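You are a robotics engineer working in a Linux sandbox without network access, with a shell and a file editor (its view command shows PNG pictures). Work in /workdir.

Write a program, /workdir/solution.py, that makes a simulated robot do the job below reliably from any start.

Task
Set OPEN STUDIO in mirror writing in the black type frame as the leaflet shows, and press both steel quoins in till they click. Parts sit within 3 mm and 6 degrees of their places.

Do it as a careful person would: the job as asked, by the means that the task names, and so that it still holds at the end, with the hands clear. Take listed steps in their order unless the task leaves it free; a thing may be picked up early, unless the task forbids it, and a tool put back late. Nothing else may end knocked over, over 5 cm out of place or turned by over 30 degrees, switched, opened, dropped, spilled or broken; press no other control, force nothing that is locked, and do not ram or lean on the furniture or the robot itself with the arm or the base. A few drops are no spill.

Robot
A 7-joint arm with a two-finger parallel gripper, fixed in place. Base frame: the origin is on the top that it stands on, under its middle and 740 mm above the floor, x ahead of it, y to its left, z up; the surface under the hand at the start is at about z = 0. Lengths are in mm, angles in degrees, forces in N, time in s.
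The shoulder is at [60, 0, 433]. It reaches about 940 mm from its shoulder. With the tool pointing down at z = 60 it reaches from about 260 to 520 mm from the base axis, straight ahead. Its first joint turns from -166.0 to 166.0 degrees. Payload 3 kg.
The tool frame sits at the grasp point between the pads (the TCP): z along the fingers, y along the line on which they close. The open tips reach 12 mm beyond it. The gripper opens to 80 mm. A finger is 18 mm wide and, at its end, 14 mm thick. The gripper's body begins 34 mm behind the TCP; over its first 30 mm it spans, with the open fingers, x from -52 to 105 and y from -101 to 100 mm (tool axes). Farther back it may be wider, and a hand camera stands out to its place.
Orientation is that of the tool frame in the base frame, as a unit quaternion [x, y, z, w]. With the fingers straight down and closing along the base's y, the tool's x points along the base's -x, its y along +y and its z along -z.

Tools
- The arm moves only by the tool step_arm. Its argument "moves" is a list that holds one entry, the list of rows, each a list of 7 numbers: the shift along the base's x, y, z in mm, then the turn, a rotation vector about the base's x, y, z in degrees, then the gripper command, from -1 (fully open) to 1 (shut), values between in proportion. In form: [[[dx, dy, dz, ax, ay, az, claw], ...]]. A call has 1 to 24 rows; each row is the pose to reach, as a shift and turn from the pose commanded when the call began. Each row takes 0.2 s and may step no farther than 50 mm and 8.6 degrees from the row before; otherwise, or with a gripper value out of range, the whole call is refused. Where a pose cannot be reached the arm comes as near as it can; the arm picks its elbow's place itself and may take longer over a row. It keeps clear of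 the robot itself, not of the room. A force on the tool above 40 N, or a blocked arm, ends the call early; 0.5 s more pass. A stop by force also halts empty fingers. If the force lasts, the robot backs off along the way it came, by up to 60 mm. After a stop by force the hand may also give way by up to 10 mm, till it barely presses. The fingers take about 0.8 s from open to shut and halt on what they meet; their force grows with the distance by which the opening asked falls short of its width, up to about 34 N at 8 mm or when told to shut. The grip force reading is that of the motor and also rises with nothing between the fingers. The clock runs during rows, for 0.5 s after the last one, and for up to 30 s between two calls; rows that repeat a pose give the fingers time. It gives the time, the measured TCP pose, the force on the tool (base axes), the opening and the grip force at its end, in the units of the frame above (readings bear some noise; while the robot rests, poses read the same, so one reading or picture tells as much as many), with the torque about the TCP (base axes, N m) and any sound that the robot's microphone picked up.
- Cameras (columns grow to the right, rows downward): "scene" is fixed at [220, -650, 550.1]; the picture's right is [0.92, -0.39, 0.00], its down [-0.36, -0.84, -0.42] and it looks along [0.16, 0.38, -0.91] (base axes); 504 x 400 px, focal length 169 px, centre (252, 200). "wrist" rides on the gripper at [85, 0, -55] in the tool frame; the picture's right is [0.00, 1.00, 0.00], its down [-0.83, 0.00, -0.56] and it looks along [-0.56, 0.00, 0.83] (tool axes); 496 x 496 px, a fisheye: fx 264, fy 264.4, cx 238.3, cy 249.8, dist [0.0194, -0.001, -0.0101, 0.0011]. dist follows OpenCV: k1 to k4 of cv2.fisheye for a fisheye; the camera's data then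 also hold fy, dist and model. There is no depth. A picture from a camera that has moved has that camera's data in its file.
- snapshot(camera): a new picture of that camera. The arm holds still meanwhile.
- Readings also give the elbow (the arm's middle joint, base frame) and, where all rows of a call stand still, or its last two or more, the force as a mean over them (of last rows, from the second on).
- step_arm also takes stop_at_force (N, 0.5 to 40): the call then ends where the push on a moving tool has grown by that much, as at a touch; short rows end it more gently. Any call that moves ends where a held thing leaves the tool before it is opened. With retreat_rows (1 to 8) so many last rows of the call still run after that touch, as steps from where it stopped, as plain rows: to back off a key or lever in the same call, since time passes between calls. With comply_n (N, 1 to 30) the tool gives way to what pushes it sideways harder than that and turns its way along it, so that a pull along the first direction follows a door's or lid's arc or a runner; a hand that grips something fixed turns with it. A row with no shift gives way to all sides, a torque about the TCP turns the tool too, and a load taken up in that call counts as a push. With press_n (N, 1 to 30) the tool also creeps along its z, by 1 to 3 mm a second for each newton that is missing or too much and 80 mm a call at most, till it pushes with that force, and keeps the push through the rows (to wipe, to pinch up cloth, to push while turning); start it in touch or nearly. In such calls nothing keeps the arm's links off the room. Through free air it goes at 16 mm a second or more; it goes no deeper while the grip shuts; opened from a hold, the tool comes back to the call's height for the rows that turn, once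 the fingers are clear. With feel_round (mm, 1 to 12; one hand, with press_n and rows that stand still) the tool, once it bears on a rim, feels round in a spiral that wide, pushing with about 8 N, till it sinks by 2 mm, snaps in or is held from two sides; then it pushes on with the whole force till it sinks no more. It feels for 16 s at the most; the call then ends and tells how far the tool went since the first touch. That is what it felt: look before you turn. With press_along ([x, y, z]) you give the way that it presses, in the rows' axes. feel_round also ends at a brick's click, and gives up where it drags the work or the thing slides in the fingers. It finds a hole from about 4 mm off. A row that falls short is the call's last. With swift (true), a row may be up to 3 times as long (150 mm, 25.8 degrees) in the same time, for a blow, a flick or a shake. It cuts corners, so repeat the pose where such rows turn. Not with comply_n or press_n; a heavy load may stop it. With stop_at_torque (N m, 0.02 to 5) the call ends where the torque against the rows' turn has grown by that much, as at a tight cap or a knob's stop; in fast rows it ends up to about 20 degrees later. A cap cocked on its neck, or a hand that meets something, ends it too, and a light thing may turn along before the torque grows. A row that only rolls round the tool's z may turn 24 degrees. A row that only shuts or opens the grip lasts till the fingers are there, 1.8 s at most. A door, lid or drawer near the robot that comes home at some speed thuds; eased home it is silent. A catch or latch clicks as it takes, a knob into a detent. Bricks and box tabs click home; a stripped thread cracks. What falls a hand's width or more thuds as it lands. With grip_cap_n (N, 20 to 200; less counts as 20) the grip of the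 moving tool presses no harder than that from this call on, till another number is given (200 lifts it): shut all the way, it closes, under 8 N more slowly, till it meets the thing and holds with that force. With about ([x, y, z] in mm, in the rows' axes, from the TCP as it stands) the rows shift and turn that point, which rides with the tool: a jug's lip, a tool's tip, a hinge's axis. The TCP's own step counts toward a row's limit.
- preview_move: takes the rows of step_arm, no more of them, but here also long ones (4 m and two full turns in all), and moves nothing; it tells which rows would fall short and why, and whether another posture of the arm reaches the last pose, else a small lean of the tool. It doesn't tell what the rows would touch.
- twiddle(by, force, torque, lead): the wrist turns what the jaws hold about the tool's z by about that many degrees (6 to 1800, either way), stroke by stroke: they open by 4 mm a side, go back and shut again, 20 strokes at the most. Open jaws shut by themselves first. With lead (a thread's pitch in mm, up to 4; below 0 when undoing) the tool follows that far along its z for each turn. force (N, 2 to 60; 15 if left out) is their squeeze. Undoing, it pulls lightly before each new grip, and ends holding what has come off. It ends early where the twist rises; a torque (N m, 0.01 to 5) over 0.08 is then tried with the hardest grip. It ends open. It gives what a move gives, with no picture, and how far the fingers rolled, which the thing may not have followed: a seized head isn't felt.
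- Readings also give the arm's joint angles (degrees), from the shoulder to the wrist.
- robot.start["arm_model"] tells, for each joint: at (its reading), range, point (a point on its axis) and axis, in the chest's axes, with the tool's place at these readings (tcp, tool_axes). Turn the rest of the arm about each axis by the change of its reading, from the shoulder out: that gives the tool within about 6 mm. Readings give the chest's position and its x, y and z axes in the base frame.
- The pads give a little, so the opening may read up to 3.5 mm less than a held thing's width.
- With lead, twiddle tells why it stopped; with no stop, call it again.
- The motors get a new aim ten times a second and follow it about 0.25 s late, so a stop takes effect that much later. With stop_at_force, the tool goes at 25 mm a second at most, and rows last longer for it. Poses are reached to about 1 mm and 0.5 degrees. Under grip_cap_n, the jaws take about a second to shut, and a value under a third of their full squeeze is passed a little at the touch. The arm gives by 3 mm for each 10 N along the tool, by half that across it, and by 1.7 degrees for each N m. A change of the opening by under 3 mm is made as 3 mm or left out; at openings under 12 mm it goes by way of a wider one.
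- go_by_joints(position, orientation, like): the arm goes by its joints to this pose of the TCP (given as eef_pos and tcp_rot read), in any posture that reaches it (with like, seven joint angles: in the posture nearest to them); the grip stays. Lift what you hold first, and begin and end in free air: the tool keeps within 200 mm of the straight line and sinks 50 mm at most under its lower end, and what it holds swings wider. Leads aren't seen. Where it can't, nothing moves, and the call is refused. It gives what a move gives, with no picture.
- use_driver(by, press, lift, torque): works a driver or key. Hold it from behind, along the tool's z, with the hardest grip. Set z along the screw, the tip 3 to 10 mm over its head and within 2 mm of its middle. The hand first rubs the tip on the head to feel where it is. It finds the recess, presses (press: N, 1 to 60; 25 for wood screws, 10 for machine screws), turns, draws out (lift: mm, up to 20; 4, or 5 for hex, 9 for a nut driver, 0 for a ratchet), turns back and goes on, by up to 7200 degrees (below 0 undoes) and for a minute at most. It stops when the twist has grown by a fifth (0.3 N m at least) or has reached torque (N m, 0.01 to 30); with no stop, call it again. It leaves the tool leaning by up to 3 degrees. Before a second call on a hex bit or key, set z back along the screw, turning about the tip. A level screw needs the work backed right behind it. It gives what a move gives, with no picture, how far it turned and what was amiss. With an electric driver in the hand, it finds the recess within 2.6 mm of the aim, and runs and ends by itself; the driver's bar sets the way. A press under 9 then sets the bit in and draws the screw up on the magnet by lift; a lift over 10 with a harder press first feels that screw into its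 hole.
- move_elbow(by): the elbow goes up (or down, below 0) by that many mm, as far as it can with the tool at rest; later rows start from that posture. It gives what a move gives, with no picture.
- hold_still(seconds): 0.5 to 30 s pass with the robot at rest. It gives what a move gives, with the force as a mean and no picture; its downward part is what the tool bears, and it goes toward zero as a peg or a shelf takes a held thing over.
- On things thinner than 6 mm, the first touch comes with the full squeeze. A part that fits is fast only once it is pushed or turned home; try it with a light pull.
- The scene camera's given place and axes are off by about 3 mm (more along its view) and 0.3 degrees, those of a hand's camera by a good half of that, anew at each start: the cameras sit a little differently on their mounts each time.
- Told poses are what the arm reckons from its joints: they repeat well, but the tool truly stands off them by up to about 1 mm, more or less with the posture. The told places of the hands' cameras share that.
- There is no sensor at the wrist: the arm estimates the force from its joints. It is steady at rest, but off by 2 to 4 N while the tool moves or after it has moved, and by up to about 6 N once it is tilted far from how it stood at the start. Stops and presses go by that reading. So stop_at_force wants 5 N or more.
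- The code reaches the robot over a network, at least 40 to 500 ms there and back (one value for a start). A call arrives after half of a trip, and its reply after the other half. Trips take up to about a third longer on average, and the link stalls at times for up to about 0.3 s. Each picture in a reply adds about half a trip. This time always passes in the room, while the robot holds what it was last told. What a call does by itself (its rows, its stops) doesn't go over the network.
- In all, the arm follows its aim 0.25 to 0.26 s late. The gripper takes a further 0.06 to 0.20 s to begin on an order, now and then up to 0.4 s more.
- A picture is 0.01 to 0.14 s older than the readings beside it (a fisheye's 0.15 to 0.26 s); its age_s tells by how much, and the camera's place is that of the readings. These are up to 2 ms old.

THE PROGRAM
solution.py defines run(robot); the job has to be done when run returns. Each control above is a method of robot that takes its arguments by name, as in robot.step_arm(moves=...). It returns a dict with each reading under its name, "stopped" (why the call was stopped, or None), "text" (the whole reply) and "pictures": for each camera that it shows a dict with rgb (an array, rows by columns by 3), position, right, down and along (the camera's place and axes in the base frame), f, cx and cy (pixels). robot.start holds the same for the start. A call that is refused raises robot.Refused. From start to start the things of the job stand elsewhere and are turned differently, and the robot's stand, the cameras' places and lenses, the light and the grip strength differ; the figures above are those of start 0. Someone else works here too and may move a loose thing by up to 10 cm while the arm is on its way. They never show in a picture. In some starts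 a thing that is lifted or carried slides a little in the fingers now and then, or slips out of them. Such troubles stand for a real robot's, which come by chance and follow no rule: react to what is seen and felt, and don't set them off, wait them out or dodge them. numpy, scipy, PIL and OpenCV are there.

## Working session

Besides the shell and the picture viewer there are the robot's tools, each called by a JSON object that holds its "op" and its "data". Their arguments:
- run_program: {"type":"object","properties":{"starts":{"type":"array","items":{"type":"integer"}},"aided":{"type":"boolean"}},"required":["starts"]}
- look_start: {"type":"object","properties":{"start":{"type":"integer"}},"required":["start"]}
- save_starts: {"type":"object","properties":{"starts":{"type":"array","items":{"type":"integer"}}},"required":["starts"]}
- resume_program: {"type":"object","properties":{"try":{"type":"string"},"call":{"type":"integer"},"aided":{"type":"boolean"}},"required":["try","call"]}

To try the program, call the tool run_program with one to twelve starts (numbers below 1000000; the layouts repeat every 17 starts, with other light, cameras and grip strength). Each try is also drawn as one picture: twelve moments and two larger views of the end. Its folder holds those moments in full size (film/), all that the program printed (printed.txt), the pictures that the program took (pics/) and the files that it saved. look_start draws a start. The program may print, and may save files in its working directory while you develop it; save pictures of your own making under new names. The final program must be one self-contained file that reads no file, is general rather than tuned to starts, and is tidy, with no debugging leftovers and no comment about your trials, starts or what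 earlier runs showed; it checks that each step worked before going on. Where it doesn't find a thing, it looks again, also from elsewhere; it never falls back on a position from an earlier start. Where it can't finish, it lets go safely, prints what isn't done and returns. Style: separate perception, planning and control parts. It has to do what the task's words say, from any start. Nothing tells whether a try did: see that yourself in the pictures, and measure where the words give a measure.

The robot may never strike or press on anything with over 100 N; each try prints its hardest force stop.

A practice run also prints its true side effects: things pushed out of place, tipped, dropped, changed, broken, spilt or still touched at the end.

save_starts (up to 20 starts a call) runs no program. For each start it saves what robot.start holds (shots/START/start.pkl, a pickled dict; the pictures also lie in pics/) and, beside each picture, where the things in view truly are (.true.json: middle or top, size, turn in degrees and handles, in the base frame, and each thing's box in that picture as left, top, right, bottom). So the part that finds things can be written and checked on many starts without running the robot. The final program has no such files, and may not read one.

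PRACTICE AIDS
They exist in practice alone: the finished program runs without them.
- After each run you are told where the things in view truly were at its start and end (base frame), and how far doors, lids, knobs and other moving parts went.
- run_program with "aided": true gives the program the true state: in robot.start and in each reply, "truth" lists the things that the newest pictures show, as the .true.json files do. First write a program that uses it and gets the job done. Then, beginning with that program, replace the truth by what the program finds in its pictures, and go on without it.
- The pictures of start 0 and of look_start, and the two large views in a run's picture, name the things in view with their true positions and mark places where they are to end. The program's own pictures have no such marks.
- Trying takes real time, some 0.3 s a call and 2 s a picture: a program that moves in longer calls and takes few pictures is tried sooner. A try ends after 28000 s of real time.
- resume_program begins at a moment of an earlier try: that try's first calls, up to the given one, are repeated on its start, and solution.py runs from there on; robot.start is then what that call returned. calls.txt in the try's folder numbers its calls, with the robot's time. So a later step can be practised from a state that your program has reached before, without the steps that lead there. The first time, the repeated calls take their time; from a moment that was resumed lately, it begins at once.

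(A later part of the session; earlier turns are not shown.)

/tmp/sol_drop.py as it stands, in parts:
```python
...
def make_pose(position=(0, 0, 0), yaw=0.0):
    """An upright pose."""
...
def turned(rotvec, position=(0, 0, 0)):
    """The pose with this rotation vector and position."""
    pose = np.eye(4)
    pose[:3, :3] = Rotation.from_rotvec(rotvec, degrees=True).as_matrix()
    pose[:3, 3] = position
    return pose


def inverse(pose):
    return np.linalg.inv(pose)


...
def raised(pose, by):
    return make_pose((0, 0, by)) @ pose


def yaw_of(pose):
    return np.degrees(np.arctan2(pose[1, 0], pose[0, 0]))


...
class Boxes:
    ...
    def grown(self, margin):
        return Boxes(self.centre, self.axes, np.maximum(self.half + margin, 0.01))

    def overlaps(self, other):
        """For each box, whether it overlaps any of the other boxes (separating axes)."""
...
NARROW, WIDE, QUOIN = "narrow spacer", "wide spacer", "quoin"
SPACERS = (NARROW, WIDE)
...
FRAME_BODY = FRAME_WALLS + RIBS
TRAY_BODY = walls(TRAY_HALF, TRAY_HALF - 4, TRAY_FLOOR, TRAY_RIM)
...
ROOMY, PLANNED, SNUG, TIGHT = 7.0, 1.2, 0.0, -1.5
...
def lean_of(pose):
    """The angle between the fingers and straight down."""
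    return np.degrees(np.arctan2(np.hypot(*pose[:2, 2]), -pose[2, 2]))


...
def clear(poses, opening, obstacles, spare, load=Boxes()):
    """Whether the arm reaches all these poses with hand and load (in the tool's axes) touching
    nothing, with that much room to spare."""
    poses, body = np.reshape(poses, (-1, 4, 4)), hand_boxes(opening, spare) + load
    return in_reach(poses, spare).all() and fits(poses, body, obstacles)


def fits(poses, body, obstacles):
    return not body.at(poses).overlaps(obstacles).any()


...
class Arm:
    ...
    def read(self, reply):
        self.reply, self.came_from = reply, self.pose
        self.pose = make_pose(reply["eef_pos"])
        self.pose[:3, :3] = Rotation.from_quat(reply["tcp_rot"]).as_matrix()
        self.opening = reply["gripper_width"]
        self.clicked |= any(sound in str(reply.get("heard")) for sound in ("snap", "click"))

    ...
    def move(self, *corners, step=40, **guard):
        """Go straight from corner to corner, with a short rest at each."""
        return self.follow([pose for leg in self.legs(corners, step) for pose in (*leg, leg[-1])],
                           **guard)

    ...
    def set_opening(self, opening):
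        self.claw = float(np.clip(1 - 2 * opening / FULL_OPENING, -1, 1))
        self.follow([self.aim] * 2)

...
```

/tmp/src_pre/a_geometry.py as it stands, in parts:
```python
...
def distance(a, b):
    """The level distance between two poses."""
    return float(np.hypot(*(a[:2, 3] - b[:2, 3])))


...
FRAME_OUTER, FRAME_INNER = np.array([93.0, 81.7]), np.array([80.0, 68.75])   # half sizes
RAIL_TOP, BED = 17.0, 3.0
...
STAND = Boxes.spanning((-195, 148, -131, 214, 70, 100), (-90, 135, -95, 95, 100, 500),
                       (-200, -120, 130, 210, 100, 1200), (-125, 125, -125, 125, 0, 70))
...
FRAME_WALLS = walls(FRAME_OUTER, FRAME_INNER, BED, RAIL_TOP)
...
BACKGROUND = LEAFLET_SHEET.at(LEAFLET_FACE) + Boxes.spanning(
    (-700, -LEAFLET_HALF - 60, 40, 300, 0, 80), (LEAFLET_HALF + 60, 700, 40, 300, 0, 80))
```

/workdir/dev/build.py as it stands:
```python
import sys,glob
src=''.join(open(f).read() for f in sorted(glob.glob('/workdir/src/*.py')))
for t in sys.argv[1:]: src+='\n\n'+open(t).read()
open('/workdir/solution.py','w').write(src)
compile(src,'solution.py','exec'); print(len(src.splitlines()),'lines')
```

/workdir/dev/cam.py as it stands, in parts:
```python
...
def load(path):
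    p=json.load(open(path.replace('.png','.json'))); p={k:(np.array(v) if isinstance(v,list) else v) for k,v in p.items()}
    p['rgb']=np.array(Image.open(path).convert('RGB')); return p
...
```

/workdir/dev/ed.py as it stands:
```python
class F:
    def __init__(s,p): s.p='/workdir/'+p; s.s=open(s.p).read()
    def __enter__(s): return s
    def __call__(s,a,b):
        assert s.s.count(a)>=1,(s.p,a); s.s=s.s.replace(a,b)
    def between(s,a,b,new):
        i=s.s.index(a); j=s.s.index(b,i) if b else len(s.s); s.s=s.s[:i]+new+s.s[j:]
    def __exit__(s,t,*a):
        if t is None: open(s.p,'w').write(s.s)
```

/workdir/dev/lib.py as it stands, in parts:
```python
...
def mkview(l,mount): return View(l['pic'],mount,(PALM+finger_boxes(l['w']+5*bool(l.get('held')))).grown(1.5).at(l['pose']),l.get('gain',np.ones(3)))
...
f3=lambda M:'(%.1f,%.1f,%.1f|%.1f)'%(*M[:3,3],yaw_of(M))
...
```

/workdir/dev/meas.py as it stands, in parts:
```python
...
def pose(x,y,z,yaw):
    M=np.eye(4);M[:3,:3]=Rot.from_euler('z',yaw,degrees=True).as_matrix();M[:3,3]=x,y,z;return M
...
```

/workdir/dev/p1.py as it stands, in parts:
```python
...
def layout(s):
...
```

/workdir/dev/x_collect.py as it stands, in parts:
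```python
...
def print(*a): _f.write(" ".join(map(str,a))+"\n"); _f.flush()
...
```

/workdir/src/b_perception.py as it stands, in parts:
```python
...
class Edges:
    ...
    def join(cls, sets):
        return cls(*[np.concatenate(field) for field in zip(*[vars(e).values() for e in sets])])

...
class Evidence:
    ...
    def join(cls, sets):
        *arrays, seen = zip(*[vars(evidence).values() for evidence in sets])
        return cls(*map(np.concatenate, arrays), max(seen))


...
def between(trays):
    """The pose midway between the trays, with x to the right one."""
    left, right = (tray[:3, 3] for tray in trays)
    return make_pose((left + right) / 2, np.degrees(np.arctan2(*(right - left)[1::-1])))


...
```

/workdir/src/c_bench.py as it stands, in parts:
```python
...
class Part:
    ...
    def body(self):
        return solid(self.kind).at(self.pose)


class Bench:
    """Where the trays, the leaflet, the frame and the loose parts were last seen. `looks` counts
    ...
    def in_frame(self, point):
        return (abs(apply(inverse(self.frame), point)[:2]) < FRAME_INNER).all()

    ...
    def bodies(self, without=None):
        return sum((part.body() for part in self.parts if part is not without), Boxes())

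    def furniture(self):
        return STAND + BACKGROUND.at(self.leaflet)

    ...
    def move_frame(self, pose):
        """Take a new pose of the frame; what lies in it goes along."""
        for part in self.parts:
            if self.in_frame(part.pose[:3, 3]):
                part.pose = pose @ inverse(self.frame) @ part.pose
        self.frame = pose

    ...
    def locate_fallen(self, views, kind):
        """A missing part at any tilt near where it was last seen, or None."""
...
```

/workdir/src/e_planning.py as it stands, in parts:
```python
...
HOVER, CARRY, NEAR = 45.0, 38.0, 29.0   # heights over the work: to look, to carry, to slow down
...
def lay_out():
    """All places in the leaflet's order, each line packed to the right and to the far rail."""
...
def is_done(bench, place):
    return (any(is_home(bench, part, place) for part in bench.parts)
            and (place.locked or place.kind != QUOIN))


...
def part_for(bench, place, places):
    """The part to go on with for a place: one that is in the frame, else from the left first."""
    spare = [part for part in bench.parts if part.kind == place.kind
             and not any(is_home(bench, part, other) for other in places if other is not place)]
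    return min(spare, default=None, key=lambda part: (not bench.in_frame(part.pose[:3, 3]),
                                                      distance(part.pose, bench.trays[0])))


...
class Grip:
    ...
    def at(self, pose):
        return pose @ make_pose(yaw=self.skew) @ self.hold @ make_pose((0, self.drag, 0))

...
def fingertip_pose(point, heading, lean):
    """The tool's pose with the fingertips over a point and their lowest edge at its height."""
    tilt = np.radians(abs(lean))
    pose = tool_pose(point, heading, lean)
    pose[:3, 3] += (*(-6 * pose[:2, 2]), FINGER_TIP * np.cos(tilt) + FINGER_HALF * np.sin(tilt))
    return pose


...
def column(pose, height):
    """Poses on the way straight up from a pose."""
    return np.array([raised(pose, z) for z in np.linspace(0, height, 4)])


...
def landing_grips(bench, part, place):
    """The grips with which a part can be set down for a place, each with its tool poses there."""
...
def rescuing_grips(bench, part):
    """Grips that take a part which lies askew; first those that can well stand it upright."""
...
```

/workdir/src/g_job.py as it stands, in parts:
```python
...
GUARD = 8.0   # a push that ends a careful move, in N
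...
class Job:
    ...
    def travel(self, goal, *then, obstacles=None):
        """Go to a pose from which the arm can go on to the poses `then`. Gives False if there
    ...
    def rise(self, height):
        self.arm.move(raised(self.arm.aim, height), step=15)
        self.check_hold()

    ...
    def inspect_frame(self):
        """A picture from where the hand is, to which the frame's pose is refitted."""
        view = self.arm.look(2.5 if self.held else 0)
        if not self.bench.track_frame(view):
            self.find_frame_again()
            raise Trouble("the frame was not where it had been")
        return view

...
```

{"op": "run_program", "data": {"starts": [231,232,233,234,235], "aided": true}}

```text
start 231: the program ran to its end; ended at 1239 s after 727 calls; force stops 0; side effects: none; picture: runs/029_start231/film.png
truly, at the start (base frame, mm): type frame middle [468.0, 340.0, 9.0], turned 161.0 degrees; leaf block middle [280.0, 315.0, 17.0], turned 0.0 degrees; letter o block middle [200.0, 315.0, 17.0], turned -1.0 degrees; letter p block middle [229.0, 230.0, 17.0], turned 170.0 degrees; letter e block middle [280.0, 395.0, 17.0], turned 4.0 degrees; letter n block middle [200.0, 395.0, 17.0], turned -5.0 degrees; leaf block middle [640.0, 230.0, 17.0], turned 0.0 degrees; letter s block middle [280.0, 235.0, 17.0], turned 4.0 degrees; letter t block middle [120.0, 315.0, 17.0], turned -4.0 degrees; letter u block middle [700.0, 230.0, 17.0], turned 1.0 degrees; letter d block middle [120.0, 395.0, 17.0], turned 1.0 degrees; letter i block middle [175.0, 228.0, 17.0], turned -11.0 degrees; letter o block middle [786.0, 247.0, 17.0], turned 176.0 degrees; narrow spacer bar middle [705.0, 295.0, 13.0], turned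 0.0 degrees; wide spacer bar middle [705.0, 345.0, 13.0], turned 0.0 degrees; spring quoin middle [650.0, 400.0, 14.0], turned 0.0 degrees
truly, at the end (base frame, mm): type frame middle [454.0, 313.0, 9.0], turned 161.0 degrees; leaf block middle [373.0, 290.0, 15.0], turned -19.0 degrees; letter o block middle [399.0, 281.0, 15.0], turned -19.0 degrees; letter p block middle [426.0, 272.0, 15.0], turned 161.0 degrees; letter e block middle [448.0, 264.0, 15.0], turned 161.0 degrees; letter n block middle [474.0, 255.0, 15.0], turned 161.0 degrees; leaf block middle [501.0, 245.0, 15.0], turned -19.0 degrees; letter s block middle [394.0, 342.0, 15.0], turned 161.0 degrees; letter t block middle [418.0, 333.0, 15.0], turned 161.0 degrees; letter u block middle [443.0, 324.0, 15.0], turned 161.0 degrees; letter d block middle [471.0, 315.0, 15.0], turned 161.0 degrees; letter i block middle [492.0, 307.0, 15.0], turned -19.0 degrees; letter o block middle [515.0, 299.0, 15.0], turned 161.0 degrees; narrow spacer bar middle [446.0, 293.0, 11.0], turned -19.0 degrees; wide spacer bar middle [487.0, 350.0, 19.0], turned -17.0 degrees; spring quoin middle [650.0, 400.0, 14.0], turned 0.0 degrees
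Stopped: no wide spacer part was found.
Not done: wide spacer, quoin, quoin

start 232: the program ran to its end; ended at 836 s after 556 calls; force stops 1, the hardest at 40 N; side effects: none; picture: runs/029_start232/film.png
truly, at the start (base frame, mm): type frame middle [274.0, 198.0, 9.0], turned 60.0 degrees; leaf block middle [138.0, 308.0, 17.0], turned -45.0 degrees; letter o block middle [81.0, 364.0, 17.0], turned -46.0 degrees; letter p block middle [25.0, 308.0, 17.0], turned -49.0 degrees; letter e block middle [194.0, 364.0, 17.0], turned -41.0 degrees; letter n block middle [138.0, 421.0, 17.0], turned -50.0 degrees; leaf block middle [332.0, -7.0, 17.0], turned -45.0 degrees; letter s block middle [81.0, 251.0, 17.0], turned -41.0 degrees; letter t block middle [25.0, 421.0, 17.0], turned -49.0 degrees; letter u block middle [313.0, -113.0, 12.0], turned -71.0 degrees; letter d block middle [81.0, 477.0, 17.0], turned -44.0 degrees; letter i block middle [-38.0, 339.0, 17.0], turned 24.0 degrees; letter o block middle [459.0, -108.0, 17.0], turned 69.0 degrees; narrow spacer bar middle [424.0, -7.0, 13.0], turned -45.0 degrees; wide spacer bar middle [460.0, 28.0, 13.0], turned -45.0 degrees; spring quoin middle [460.0, 106.0, 14.0], turned -45.0 degrees
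truly, at the end (base frame, mm): type frame middle [273.0, 199.0, 9.0], turned 60.0 degrees; leaf block middle [266.0, 283.0, 15.0], turned -120.0 degrees; letter o block middle [253.0, 259.0, 15.0], turned -120.0 degrees; letter p block middle [238.0, 234.0, 15.0], turned 60.0 degrees; letter e block middle [226.0, 213.0, 15.0], turned 60.0 degrees; letter n block middle [212.0, 189.0, 15.0], turned 60.0 degrees; leaf block middle [198.0, 164.0, 15.0], turned 60.0 degrees; letter s block middle [312.0, 253.0, 15.0], turned 60.0 degrees; letter t block middle [299.0, 231.0, 15.0], turned 60.0 degrees; letter u block middle [286.0, 208.0, 15.0], turned 60.0 degrees; letter d block middle [271.0, 182.0, 15.0], turned 60.0 degrees; letter i block middle [259.0, 163.0, 15.0], turned -120.0 degrees; letter o block middle [248.0, 143.0, 15.0], turned 60.0 degrees; narrow spacer bar middle [255.0, 209.0, 11.0], turned 60.0 degrees; wide spacer bar middle [304.0, 181.0, 11.0], turned 60.0 degrees; spring quoin middle [342.0, 205.0, 12.0], turned 60.0 degrees
OPEN STUDIO is set and both quoins have clicked.

start 233: the program ran to its end; ended at 902 s after 608 calls; force stops 0; side effects: none; picture: runs/029_start233/film.png
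truly, at the start (base frame, mm): type frame middle [458.0, -45.0, 9.0], turned 35.0 degrees; leaf block middle [357.0, 93.0, 17.0], turned -49.0 degrees; letter o block middle [304.0, 153.0, 17.0], turned -50.0 degrees; letter p block middle [255.0, 77.0, 17.0], turned -74.0 degrees; letter e block middle [417.0, 145.0, 17.0], turned -45.0 degrees; letter n block middle [364.0, 205.0, 17.0], turned -54.0 degrees; leaf block middle [530.0, -220.0, 17.0], turned -48.0 degrees; letter s block middle [297.0, 40.0, 17.0], turned -45.0 degrees; letter t block middle [251.0, 213.0, 17.0], turned -53.0 degrees; letter u block middle [554.0, -370.0, 12.0], turned -125.0 degrees; letter d block middle [311.0, 266.0, 17.0], turned -48.0 degrees; letter i block middle [200.0, 169.0, 17.0], turned -77.0 degrees; letter o block middle [639.0, -340.0, 17.0], turned -132.0 degrees; narrow spacer bar middle [622.0, -225.0, 13.0], turned -48.0 degrees; wide spacer bar middle [660.0, -192.0, 13.0], turned -48.0 degrees; spring quoin middle [664.0, -114.0, 14.0], turned -48.0 degrees
truly, at the end (base frame, mm): type frame middle [404.0, -95.0, 9.0], turned 35.0 degrees; leaf block middle [433.0, -16.0, 15.0], turned -145.0 degrees; letter o block middle [411.0, -32.0, 15.0], turned -145.0 degrees; letter p block middle [387.0, -48.0, 15.0], turned 35.0 degrees; letter e block middle [368.0, -62.0, 15.0], turned 35.0 degrees; letter n block middle [345.0, -78.0, 15.0], turned 35.0 degrees; leaf block middle [321.0, -95.0, 15.0], turned 35.0 degrees; letter s block middle [462.0, -62.0, 15.0], turned 35.0 degrees; letter t block middle [441.0, -77.0, 15.0], turned 35.0 degrees; letter u block middle [419.0, -92.0, 15.0], turned 35.0 degrees; letter d block middle [395.0, -109.0,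 15.0], turned 35.0 degrees; letter i block middle [376.0, -122.0, 15.0], turned -145.0 degrees; letter o block middle [357.0, -135.0, 15.0], turned -145.0 degrees; narrow spacer bar middle [392.0, -78.0, 11.0], turned 35.0 degrees; wide spacer bar middle [424.0, -124.0, 11.0], turned 35.0 degrees; spring quoin middle [469.0, -119.0, 12.0], turned 35.0 degrees
OPEN STUDIO is set and both quoins have clicked.

start 234: the program ran to its end; ended at 954 s after 649 calls; force stops 0; side effects: none; picture: runs/029_start234/film.png
truly, at the start (base frame, mm): type frame middle [448.0, 335.0, 9.0], turned 84.0 degrees; leaf block middle [280.0, 315.0, 17.0], turned 0.0 degrees; letter o block middle [200.0, 315.0, 17.0], turned -1.0 degrees; letter p block middle [178.0, 257.0, 17.0], turned 5.0 degrees; letter e block middle [280.0, 395.0, 17.0], turned 4.0 degrees; letter n block middle [200.0, 395.0, 17.0], turned -5.0 degrees; leaf block middle [640.0, 230.0, 17.0], turned 0.0 degrees; letter s block middle [280.0, 235.0, 17.0], turned 4.0 degrees; letter t block middle [120.0, 315.0, 17.0], turned -4.0 degrees; letter u block middle [788.0, 239.0, 17.0], turned 55.0 degrees; letter d block middle [120.0, 395.0, 17.0], turned 1.0 degrees; letter i block middle [96.0, 230.0, 17.0], turned 124.0 degrees; letter o block middle [722.0, 135.0, 12.0], turned 105.0 degrees; narrow spacer bar middle [705.0, 295.0, 13.0], turned 0.0 degrees; wide spacer bar middle [705.0, 345.0, 13.0], turned 0.0 degrees; spring quoin middle [650.0, 400.0, 14.0], turned 0.0 degrees
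truly, at the end (base frame, mm): type frame middle [447.0, 335.0, 9.0], turned 84.0 degrees; leaf block middle [407.0, 409.0, 15.0], turned -96.0 degrees; letter o block middle [404.0, 382.0, 15.0], turned -96.0 degrees; letter p block middle [401.0, 353.0, 15.0], turned 84.0 degrees; letter e block middle [399.0, 329.0, 15.0], turned 84.0 degrees; letter n block middle [396.0, 302.0, 15.0], turned 84.0 degrees; leaf block middle [393.0, 273.0, 15.0], turned 84.0 degrees; letter s block middle [460.0, 401.0, 15.0], turned 84.0 degrees; letter t block middle [458.0, 375.0, 15.0], turned 84.0 degrees; letter u block middle [455.0, 349.0, 15.0], turned 84.0 degrees; letter d block middle [452.0, 319.0, 15.0], turned 84.0 degrees; letter i block middle [450.0, 297.0, 15.0], turned 84.0 degrees; letter o block middle [447.0, 273.0, 15.0], turned 84.0 degrees; narrow spacer bar middle [427.0, 338.0, 11.0], turned 84.0 degrees; wide spacer bar middle [482.0, 332.0, 11.0], turned -96.0 degrees; spring quoin middle [508.0, 368.0, 12.0], turned 84.0 degrees
OPEN STUDIO is set and both quoins have clicked.

start 235: the program ran to its end; ended at 998 s after 659 calls; force stops 0; side effects: none; picture: runs/029_start235/film.png
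truly, at the start (base frame, mm): type frame middle [99.0, 534.0, 9.0], turned 44.0 degrees; leaf block middle [-25.0, 421.0, 17.0], turned 45.0 degrees; letter o block middle [-81.0, 364.0, 17.0], turned 44.0 degrees; letter p block middle [-6.0, 317.0, 17.0], turned 0.0 degrees; letter e block middle [-81.0, 477.0, 17.0], turned 49.0 degrees; letter n block middle [-138.0, 421.0, 17.0], turned 40.0 degrees; leaf block middle [290.0, 615.0, 17.0], turned 45.0 degrees; letter s block middle [32.0, 364.0, 17.0], turned 49.0 degrees; letter t block middle [-138.0, 308.0, 17.0], turned 41.0 degrees; letter u block middle [423.0, 629.0, 12.0], turned -67.0 degrees; letter d block middle [-194.0, 364.0, 17.0], turned 46.0 degrees; letter i block middle [-81.0, 251.0, 17.0], turned 40.0 degrees; letter o block middle [404.0, 730.0, 17.0], turned 163.0 degrees; narrow spacer bar middle [290.0, 707.0, 13.0], turned 45.0 degrees; wide spacer bar middle [255.0, 742.0, 13.0], turned 45.0 degrees; spring quoin middle [177.0, 742.0, 14.0], turned 45.0 degrees
truly, at the end (base frame, mm): type frame middle [99.0, 534.0, 9.0], turned 44.0 degrees; leaf block middle [115.0, 616.0, 15.0], turned 44.0 degrees; letter o block middle [95.0, 597.0, 15.0], turned 44.0 degrees; letter p block middle [75.0, 577.0, 15.0], turned 44.0 degrees; letter e block middle [58.0, 561.0, 15.0], turned 44.0 degrees; letter n block middle [38.0, 542.0, 15.0], turned 44.0 degrees; leaf block middle [17.0, 522.0, 15.0], turned 44.0 degrees; letter s block middle [151.0, 575.0, 15.0], turned 44.0 degrees; letter t block middle [132.0, 557.0, 15.0], turned 44.0 degrees; letter u block middle [113.0, 539.0, 15.0], turned 44.0 degrees; letter d block middle [91.0, 518.0, 15.0], turned 44.0 degrees; letter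 i block middle [75.0, 503.0, 15.0], turned 44.0 degrees; letter o block middle [59.0, 487.0, 15.0], turned -136.0 degrees; narrow spacer bar middle [84.0, 549.0, 11.0], turned 44.0 degrees; wide spacer bar middle [122.0, 508.0, 11.0], turned 44.0 degrees; spring quoin middle [166.0, 520.0, 12.0], turned 43.0 degrees
OPEN STUDIO is set and both quoins have clicked.
```

```bash
cd /workdir; python3 dev/build.py; for r in runs/029_*; do echo "== $r"; grep -h -E "DROP|FALLEN|RESCUE|CRASH|TROUBLE" $r/dev.txt | cut -c1-170 | head -14; done; cat > /tmp/q.py <<'EOF'
exec(open('/workdir/dev/lib.py').read())
for d in sorted(glob.glob('/workdir/runs/02[789]*')):
    L=pickle.load(open(d+'/log.pkl','rb')); first=None
    for s,l in enumerate(L):
        t=[x for x in l['truth'] or [] if x['name']=='type frame']
        if t and first is None: first=np.array(t[0]['centre'])
        if t and np.linalg.norm(t[0]['centre']-first)>10: print(d[-13:],'snap',s,l['tag'],'call',l['n'],first,t[0]['centre'],'prev',L[s-1]['tag'],f3(L[s-1]['pose']),'now',f3(l['pose'])); break
print([d[-12:] for d in sorted(glob.glob('/workdir/runs/*')) if glob.glob(d+'/log.pkl')][:3],len(glob.glob('/workdir/runs/*/log.pkl')))
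EOF
python3 /tmp/q.py; grep -l -E "frame was not where|FRAMEMOVED \([-0-9]{2,}\.|FRAMEMOVED \([-0-9.]+,[-0-9]{3,}\." runs/*/dev.txt | tr '\n' ' '; ls runs/*/dev.txt | wc -l
```

```text
2118 lines
== runs/029_start231
DROP wide spacer (490.4,348.8,41.3|162.4)
TROUBLE the wide spacer part slipped out
FALLEN wide spacer 4 snap 74 ('(488.7,350.8,11.2|-1.0,-5.6,-17.2)', 'tilt 6 q 0.91') TRUE [('wide spac', [487.0, 350.0, 19.0], 6)]
FALLEN wide spacer 4 snap 85 ('(488.7,350.5,11.2|-1.1,-5.5,-17.3)', 'tilt 6 q 0.91') TRUE [('wide spac', [487.0, 350.0, 19.0], 6)]
FALLEN wide spacer 4 snap 94 ('(488.8,350.5,11.0|-8.0,2.2,162.5)', 'tilt 6 q 0.81') TRUE [('wide spac', [487.0, 350.0, 19.0], 6)]
FALLEN wide spacer 4 snap 104 ('(488.7,350.7,11.4|-0.9,-5.5,-17.2)', 'tilt 6 q 0.83') TRUE [('wide spac', [487.0, 350.0, 19.0], 6)]
FALLEN wide spacer 4 snap 115 ('(488.6,350.4,11.1|-1.2,-5.6,-17.2)', 'tilt 6 q 0.89') TRUE [('wide spac', [487.0, 350.0, 19.0], 6)]
TROUBLE no wide spacer part was found
== runs/029_start232
DROP quoin (416.4,140.1,42.1|172.5)
TROUBLE the quoin part slipped out
FALLEN quoin 4 snap 71 ('(415.2,142.1,9.1|-13.7,-17.7,-9.1)', 'tilt 22 q 0.81') TRUE [('spring qu', [413.0, 144.0, 18.0], 23)]
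   RESCUE lean rel -5 world 27 axis 1
== runs/029_start233
TROUBLE the frame was not where it had been
DROP wide spacer (502.8,-149.9,41.6|-173.3)
TROUBLE the wide spacer part slipped out
FALLEN wide spacer 4 snap 69 ('(504.6,-158.7,14.2|6.0,3.4,11.7)', 'tilt 7 q 0.81') TRUE [('wide spac', [505.0, -158.0, 22.0], 6)]
   RESCUE lean rel -0 world 7 axis 1
DROP quoin (500.8,-120.4,41.3|-159.2)
TROUBLE the quoin part slipped out
FALLEN quoin 4 snap 79 ('(500.2,-119.8,16.3|1.5,0.5,18.7)', 'tilt 2 q 0.74') TRUE [('spring qu', [500.0, -119.0, 26.0], 0)]
   RESCUE lean rel -0 world 2 axis 0
== runs/029_start234
DROP wide spacer (669.0,343.2,43.2|14.1)
TROUBLE the wide spacer part slipped out
FALLEN wide spacer 4 snap 71 ('(667.0,344.6,8.6|-4.1,5.7,-165.4)', 'tilt 5 q 0.52') TRUE []
   RESCUE lean rel -0 world 5 axis 1
DROP quoin (579.1,384.6,42.2|42.2)
TROUBLE the quoin part slipped out
FALLEN quoin 4 snap 81 ('(586.0,387.1,7.1|-6.6,-16.9,53.3)', 'tilt 17 q 0.53') TRUE [('spring qu', [583.0, 387.0, 16.0], 19)]
   RESCUE lean rel 5 world 14 axis 0
TROUBLE the quoin part met something in the frame
== runs/029_start235
TROUBLE the arm did not get through
DROP wide spacer (161.3,569.9,41.7|44.1)
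TROUBLE the wide spacer part slipped out
FALLEN wide spacer 4 snap 69 ('(162.2,569.4,27.3|-0.3,0.7,-135.6)', 'tilt 1 q 0.79') TRUE [('wide spac', [162.0, 570.0, 35.0], 0)]
DROP quoin (170.8,618.9,42.2|44.4)
TROUBLE the quoin part slipped out
FALLEN quoin 4 snap 79 ('(182.9,616.9,0.3|1.4,0.6,52.8)', 'tilt 2 q 0.80') TRUE []
/027_start222 snap 9 approach/_approach call 40 [457. 306.   9.] [449.0, 276.0, 9.0] prev visit/search_at (725.9,265.0,159.7|-89.8) now (279.9,313.8,66.1|179.1)
/028_start222 snap 1 visit/look_round call 7 [457. 306.   9.] [448.0, 264.0, 9.0] prev visit/map_bench (459.3,317.5,339.8|-90.0) now (457.2,303.9,89.8|-52.6)
/029_start231 snap 1 visit/look_round call 7 [468. 340.   9.] [454.0, 313.0, 9.0] prev visit/map_bench (459.1,324.3,340.1|-89.8) now (471.3,341.4,89.7|-50.3)
/029_start233 snap 9 approach/_approach call 39 [458. -45.   9.] [403.0, -95.0, 9.0] prev visit/search_at (630.8,-303.1,160.4|-179.9) now (358.0,91.2,65.9|-49.1)
['s/004_start0', '/007_start17', '/008_start18'] 81
runs/018_start81/dev.txt runs/023_start115/dev.txt runs/023_start117/dev.txt runs/024_start104/dev.txt runs/024_start105/dev.txt runs/024_start112/dev.txt runs/024_start114/dev.txt runs/024_start158/dev.txt runs/024_start161/dev.txt runs/025_start108/dev.txt runs/026_start202/dev.txt runs/026_start207/dev.txt runs/026_start213/dev.txt runs/026_start216/dev.txt runs/027_start222/dev.txt runs/028_start222/dev.txt runs/029_start231/dev.txt runs/029_start232/dev.txt runs/029_start233/dev.txt runs/029_start234/dev.txt 80
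```

```bash
cd /workdir; grep -B7 -A5 "did not get through" runs/029_start235/dev.txt | cut -c1-260; python3 - <<'EOF'
exec(open('/workdir/dev/ed.py').read())
with F('src/e_planning.py') as f:
    f('''    shifts = (0, -30, 30) if part.kind in SPACERS else (0, -8, 8)
''','''    shifts = (0, -30, 30, -60, 60) if part.kind in SPACERS else (0, -8, 8)
''')
    f("(0, 4, 8, 12), shifts, (7, 4))","(0, 4, 8, 12, 15), shifts, (7, 4, 2))")
EOF
cat > /tmp/q.py <<'EOF'
exec(open('/workdir/dev/lib.py').read())
for r,s,k,P in (('029_start231',74,WIDE,turned((-1.0,-5.6,-17.2),(488.7,350.8,11.2))),('028_start221',53,'N',turned((77.5,63.2,-77.9),(342.2,-406.0,20.0))),('028_start230',104,WIDE,None)):
    L=pickle.load(open('/workdir/runs/%s/log.pkl'%r,'rb'));l=L[s]
    B=l['bench']; b=Bench(B['trays'],B['leaflet'],B['frame']); b.parts=[Part(*p) for p in B['parts']]; b.last_seen[k]=l['fallen'][2]
    p=Part(k,P) if P is not None else b.locate_fallen([mkview(x,x['mount']) for x in L[s-3:s+1]],k); b.parts.append(p); t=time.time()
    print(r,[(g.closing,round(g.opening),round(lean_of(g.at(p.pose))),np.round(g.hold[:3,3]).tolist()) for g in islice(rescuing_grips(b,p),4)],'%.0fs'%(time.time()-t))
EOF
OMP_NUM_THREADS=1 python3 /tmp/q.py
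```

```text
378  560s rise -82.2,322.7,68.1 f -3.6,-1.8,1.8 w 20.0   
379  snap 54 verify/let_go
   review I(0.4,0.2,0.0|0.2)
380  562s approach -82.2,322.7,68.0 f -3.5,-1.8,1.8 w 56.0   
382  567s go -81.3,348.1,71.4 f -0.7,-0.3,-0.5 w 56.0   [112, 30, 0, 154, -3, -4, 69]
383  569s go -81.3,348.5,70.2 f -0.8,-0.4,0.3 w 56.0 STOP stopped in row 3: the arm was blocked (arm near the robot's body); the commanded pose is now the measured one  [111, 30, -1, 154, -11, -4, 75]
384  570s rise -81.7,348.4,90.4 f -1.3,0.6,-0.5 w 56.0   
TROUBLE the arm did not get through
385  571s approach -81.7,348.4,90.3 f -1.3,0.5,-0.4 w 56.0   
386  PREVIEW would fall short: row 2 (row 2: the arm would meet the robot's body; short by 23.0 mm and 0.0 degree
387  PREVIEW would fall short: row 4 (row 4: the arm would meet the robot's body; short by 23.0 mm and 0.0 degree
388  PREVIEW would fall short: row 4 (row 4: the arm would meet the robot's body; short by 23.0 mm and 0.0 degree
389  PREVIEW would fall short: row 4 (row 4: the arm would meet the robot's body; short by 23.0 mm and 0.0 degree
029_start231 [(1, 30, 6, [60.0, 0.0, 23.0]), (1, 30, 6, [60.0, 0.0, 23.0]), (1, 30, 1, [61.0, 0.0, 23.0]), (1, 30, 1, [61.0, -0.0, 23.0])] 1s
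028_start221 [(1, 56, 20, [-22.0, 0.0, 17.0]), (1, 50, 20, [-22.0, 0.0, 17.0]), (1, 56, 15, [-22.0, 0.0, 15.0]), (1, 46, 20, [-22.0, 0.0, 17.0])] 1s
028_start230 [(1, 30, 1, [61.0, 0.0, 23.0]), (1, 24, 5, [60.0, 0.0, 16.0]), (1, 24, 1, [61.0, 0.0, 16.0]), (1, 30, 5, [63.0, 0.0, 23.0])] 1s
```

```bash
cd /workdir; cat > dev/d1.py <<'EOF'
exec(open('/workdir/dev/p1.py').read().split("if __name__")[0])
def blocked(B,frame):
    b=Bench(B.trays,B.leaflet,frame); b.parts=[p for p in B.parts]; out=[]
    for pl in lay_out():
        p=Part(pl.kind,frame@pl.home@make_pose((-pl.play/2,0,0)))
        if not landing_grips(b,p,pl): out.append(pl.kind[:2])
        b.parts.append(p)
    return out
if __name__=='__main__':
  rng=np.random.default_rng(int(sys.argv[1]))
  for L in map(int,sys.argv[2:]):
    B=layout(L); m=between(B.trays)
    for y in (-70,-45,-25,-10,10):
        res=[]; t0=time.time()
        while len(res)<6:
            f=m@make_pose((rng.uniform(-20,20),y,0),rng.choice([0,rng.uniform(0,360),rng.uniform(0,360)]))
            if FRAME_BODY.at(raised(f,.5)).grown((3,3,0)).overlaps(TRAY_BODY.at(B.trays)+B.bodies()+B.furniture()).any():
                if time.time()-t0>60: break
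                continue
            res.append('%d:%s'%(yaw_of(inverse(m)@f),','.join(blocked(B,f)) or '-'))
        print('L',L,'y',y,' '.join(res),'%.0fs'%(time.time()-t0),flush=True)
EOF
export OMP_NUM_THREADS=1; (timeout 550 python3 dev/d1.py 1 3 11 > /tmp/a1 & timeout 550 python3 dev/d1.py 2 15 8 > /tmp/a2; wait); cat /tmp/a1 /tmp/a2 | cut -c1-200
```

```text
L 3 y -70 9:P,E,N,le,na,T,U,D,I,O,wi,qu,qu -76:le,S,T,wi,qu 163:O,P,E,N,le 94:E,N,le,I,O,wi,qu -6:O,P,E,N,le,na,S,T,U,D,I,O,wi,qu,qu 99:E,N,le,I,O,wi 5s
L 3 y -45 0:na,S,T,U,D,I,O,wi 0:S,T,U,D,I,O,wi -169:le,O 93:E,I,qu -88:qu -76:qu 5s
L 3 y -25 0:T,U,D,I,O,wi 0:T,U,D,I,O,wi 2:T,U,D,I,O,wi -59:qu 0:T,U,D,I,O,wi 8:T,U,D,I,O,wi 4s
L 3 y -10 0:D,I,O -83:- 22:D,I,O,wi 0:U,D,I,O 0:U,D,I,O 0:U,D,I,O 4s
L 3 y 10 70:- 26:- -108:- 0:- -57:- 132:- 5s
L 11 y -70 142:le,O,P,E,N,le,na,S,T,U,D,I,O,wi 137:le,O,P,E,N,le,na,S,T,U,D,I,O -55:le,O,P,E,na,S,T,U,D,I,O,wi,qu,qu 138:le,O,P,E,N,le,na,S,T 45:N,le,I,O,wi,qu -120:le,O,S,T,wi,qu 6s
L 11 y -45 -132:le,S,wi,qu 127:O,P,E,N,le 44:le,I,O,wi,qu 0:N,le,U,D,I,O,wi,qu 71:le,I,O,qu -138:le,S,wi,qu 6s
L 11 y -25 0:le,na,U,D,I,O,wi,qu -4:le,na,T,U,D,I,O,wi,qu 0:le,D,I,O,wi,qu -13:le,S,T,U,D,I,O,wi,qu -103:le,S,wi,qu 0:le,U,D,I,O,wi,qu 5s
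L 11 y -10 61:- 75:le 17:O,wi,qu 158:le,O 93:N,le 0:le,D,I,O,wi,qu 6s
L 11 y 10 0:D,I,O,wi 0:I,O 0:D,I,O,wi -153:- -29:S,D,I,O,wi 0:I,O 6s
L 15 y -70 107:E,N,le,I,O 0:P,E,N,le,na,S,T,U,D,I,O,wi,qu,qu 0:O,P,E,N,le,na,S,T,U,D,I,O,wi,qu,qu 155:P,E,N,le,I -11:O,P,E,N,le,na,S,T,U,D,I,O,wi,qu,qu -80:le,O,S,T,wi,qu 5s
L 15 y -45 0:T,U,D,I,O,wi -128:le -174:le,O -139:le 179:- 77:le,I,O,qu 5s
L 15 y -25 0:S,T,U,D,I,O,wi -9:T,U,D,I,O,wi -84:qu 0:S,T,U,D,I,O,wi 7:S,T,U,D,I,O,wi 0:T,U,D,I,O,wi 4s
L 15 y -10 0:U,D,I,O -177:- 0:U,D,I,O,wi 0:U,D,I,O,wi 106:- -6:T,U,D,I,O,wi 5s
L 15 y 10 17:O -171:- 158:- 0:- 75:- 23:O 6s
L 8 y -70 -34:T,U,D,I,wi -8:I,O 0:I,O 160:P,E -163:- 0:le,D,I,O,wi,qu 5s
L 8 y -45 104:- 167:- 0:I,O 129:- 169:- -110:- 6s
L 8 y -25 55:qu -104:- 96:- -125:- 0:O,wi -94:- 5s
L 8 y -10 -75:- 0:- -91:- 0:- 87:- 68:- 5s
L 8 y 10 0:- -38:- -3:- 88:- 23:- 31:- 5s
```

```bash
cd /workdir; cat > /tmp/e7.py <<'EOF'
exec(open('/workdir/dev/ed.py').read())
with F('src/a_geometry.py') as f:
    f("from contextlib import suppress\n","from contextlib import suppress\nfrom copy import copy\n")
    f("RAIL_TOP, BED = 17.0, 3.0","RAIL_WIDTH, RAIL_TOP, BED = 13.0, 17.0, 3.0")
with F('src/c_bench.py') as f:
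    f('''    def missing(self):''','''    def surroundings(self):
        """All that stands around the frame."""
        loose = [part.body() for part in self.parts if not self.in_frame(part.pose[:3, 3])]
        return sum(loose, STAND.grown(4) + BACKGROUND.at(self.leaflet) + TRAY_BODY.at(self.trays))

    def missing(self):''')
with F('src/e_planning.py') as f:
    f('''LOWEST_CAMERA = 22.0 ''','''RAIL_OPENING = RAIL_WIDTH + 14          # the fingers' opening around a rail of the frame
LOWEST_CAMERA = 22.0 ''')
    f('''def setting_grips(kind''','''def cramped(bench, places, frame):
    """Whether the hand would lack room to fill all places with the frame at this pose."""
    trial = copy(bench)
    trial.frame, trial.parts = frame, []
    for place in places:
        part = Part(place.kind, frame @ place.home @ make_pose((-place.play / 2, 0, 0)))
        if not is_done(bench, place) and not landing_grips(trial, part, place):
            return True
        trial.parts.append(part)
    return False


def slides(bench, places):
    """Pairs of tool poses between which the fingers, pinching a rail, slide the frame to where
    the hand has room; the shortest first."""
    around, obstacles = bench.surroundings(), bench.obstacles()
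    a, b = FRAME_INNER + RAIL_WIDTH / 2
    pinches = [bench.frame @ fingertip_pose((x, y, BED + 3), heading + side, lean)
               for lean in (0, -15, 15) for side in (0, 180)
               for x, y, heading in ((0, b, 0), (0, -b, 0), (a, 0, 90), (-a, 0, 90))]
    pinches = [pinch for pinch in pinches
               if clear(column(pinch, HOVER), RAIL_OPENING, obstacles, PLANNED)]
    for length, heading in product(range(20, 111, 12), range(0, 360, 20)):
        way = make_pose(yaw=heading)[:3, 0]
        shifts = np.array([make_pose(gone * way) for gone in (*range(10, length, 10), length)])
        if not fits(raised(shifts @ bench.frame, 1), FRAME_WALLS.grown((2, 2, 0)), around) or any(
                cramped(bench, places, shift @ bench.frame) for shift in shifts[-2:]):
            continue
        for pinch in pinches:
            if clear([*shifts @ pinch, *column(shifts[-1] @ pinch, HOVER)], RAIL_OPENING, around,
                     PLANNED):
                yield pinch, shifts[-1] @ pinch


def setting_grips(kind''')
    f("for gone in (*range(10, length, 10), length)])","for gone in range(8, length + 1, 8)])")
    f("range(20, 111, 12), range(0, 360, 20)","range(16, 113, 8), range(0, 360, 20)")
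with F('src/g_job.py') as f:
    f('''    # ---- the sequence ----
''','''    def make_room(self):
        """Pinch a rail and slide the frame to where the hand has room. Gives False if there is
        no such place."""
        arm, bench = self.arm, self.bench
        for start, end in islice(slides(bench, self.places), 8):
            arm.set_opening(RAIL_OPENING)
            if self.travel(raised(start, HOVER), start, end):
                break
        else:
            return False
        before = bench.frame
        self.inspect_frame()
        start, end = (bench.frame @ inverse(before) @ pose for pose in (start, end))
        arm.move(raised(start, NEAR), step=10)
        if arm.move(start, step=4, stop_at_force=GUARD):
            arm.set_opening(0)
            if abs(arm.opening - RAIL_WIDTH) < 4:
                pinched = arm.pose
                arm.move(end, step=3, stop_at_force=2 * GUARD)
                bench.move_frame(make_pose((*(arm.pose - pinched)[:2, 3], 0)) @ bench.frame)
            arm.set_opening(RAIL_OPENING)
        self.rise(HOVER)
        self.inspect_frame()
        return True

    # ---- the sequence ----
''')
    f('''            return
        part = part_for(bench, place, self.places)
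''','''            return
        if cramped(bench, self.places, bench.frame) and self.make_room():
            return
        part = part_for(bench, place, self.places)
''')
EOF
python3 /tmp/e7.py; cat > dev/d2.py <<'EOF'
exec(open('/workdir/dev/p1.py').read().split("if __name__")[0])
rng=np.random.default_rng(int(sys.argv[1]))
for L in map(int,sys.argv[2:]):
    B=layout(L); m=between(B.trays); print('L',L,'real cramped',cramped(B,lay_out(),B.frame))
    for y in (-70,-40,-15,10):
        res=[]; t0=time.time(); n=0
        while len(res)<5 and n<300:
            n+=1; f=m@make_pose((rng.uniform(-20,20),y,0),rng.choice([0,rng.uniform(0,360),rng.uniform(0,360)]))
            if FRAME_BODY.at(raised(f,.5)).grown((3,3,0)).overlaps(TRAY_BODY.at(B.trays)+B.bodies()+B.furniture()).any(): continue
            B.frame=f; P=lay_out(); t=time.time()
            r='-' if not cramped(B,P,f) else next(('%.0f'%distance(a,b) for a,b in slides(B,P)),'NONE')
            res.append('%d:%s(%.0fs)'%(yaw_of(inverse(m)@f),r,time.time()-t))
        print('L',L,'y',y,' '.join(res),flush=True)
EOF
export OMP_NUM_THREADS=1; (timeout 570 python3 dev/d2.py 1 3 11 > /tmp/a1 2>&1 & timeout 570 python3 dev/d2.py 2 15 8 > /tmp/a2 2>&1; wait); cat /tmp/a1 /tmp/a2 | cut -c1-200
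```

```text
L 3 real cramped False
L 3 y -70 9:88(16s) -76:64(25s) 163:40(6s) 94:56(17s) -6:80(12s)
L 3 y -40 99:24(12s) 0:48(20s) 0:48(25s) -169:-(1s) 93:24(12s)
L 3 y -15 -88:-(1s) -76:16(2s) 0:24(10s) 0:24(10s) 2:24(9s)
L 3 y 10 -59:-(1s) 0:-(1s) 8:-(1s) 0:-(1s) -83:-(1s)
L 11 real cramped False
L 11 y -70 142:NONE(3s) -132:72(4s) 132:80(5s) 142:88(4s) 137:72(4s)
L 11 y -40 6:88(27s) 159:64(5s) 6:88(25s) 0:72(27s) -69:NONE(5s)
L 11 y -15 9:56(35s) 171:48(8s) 0:48(38s) 0:48(36s) -78:NONE(9s)
L 11 y 10 -13:48(32s) 12:32(29s) -117:NONE(27s) 0:24(16s) -101:NONE(43s)
L 15 real cramped False
L 15 y -70 107:56(10s) 0:80(18s) 0:80(16s) 155:40(5s) -11:80(13s)
L 15 y -40 124:16(2s) -80:40(36s) 0:56(28s) -128:16(1s) -174:-(1s)
L 15 y -15 -139:-(1s) 179:-(1s) 77:16(2s) 0:24(9s) -9:24(10s)
L 15 y 10 -84:-(1s) 0:-(1s) 7:-(1s) 0:-(1s) 0:-(1s)
L 8 real cramped False
L 8 y -70 -177:32(6s) 0:56(31s) 0:56(34s) 106:-(1s) -6:56(34s)
L 8 y -40 17:-(1s) -171:-(1s) 158:-(1s) 0:24(23s) 75:-(1s)
L 8 y -15 23:-(1s) -34:-(1s) -8:-(1s) 0:-(1s) 160:-(1s)
L 8 y 10 -163:-(1s) 0:-(1s) 104:-(1s) 167:-(1s) 0:-(1s)
```

```bash
cd /workdir; ls; wc -l src/*.py; awk 'length>100' src/*.py | head; ls runs | tail -5
```

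```text
dev
pics
runs
shots
solution.py
src
src_bak1
src_bak2
src_bak3
src_bak4
src_bak5
src_bak6
start0
v
   235 src/a_geometry.py
   649 src/b_perception.py
   183 src/c_bench.py
   169 src/d_planning.py
   379 src/e_planning.py
    94 src/f_control.py
   477 src/g_job.py
  2186 total
029_start231
029_start232
029_start233
029_start234
029_start235
```

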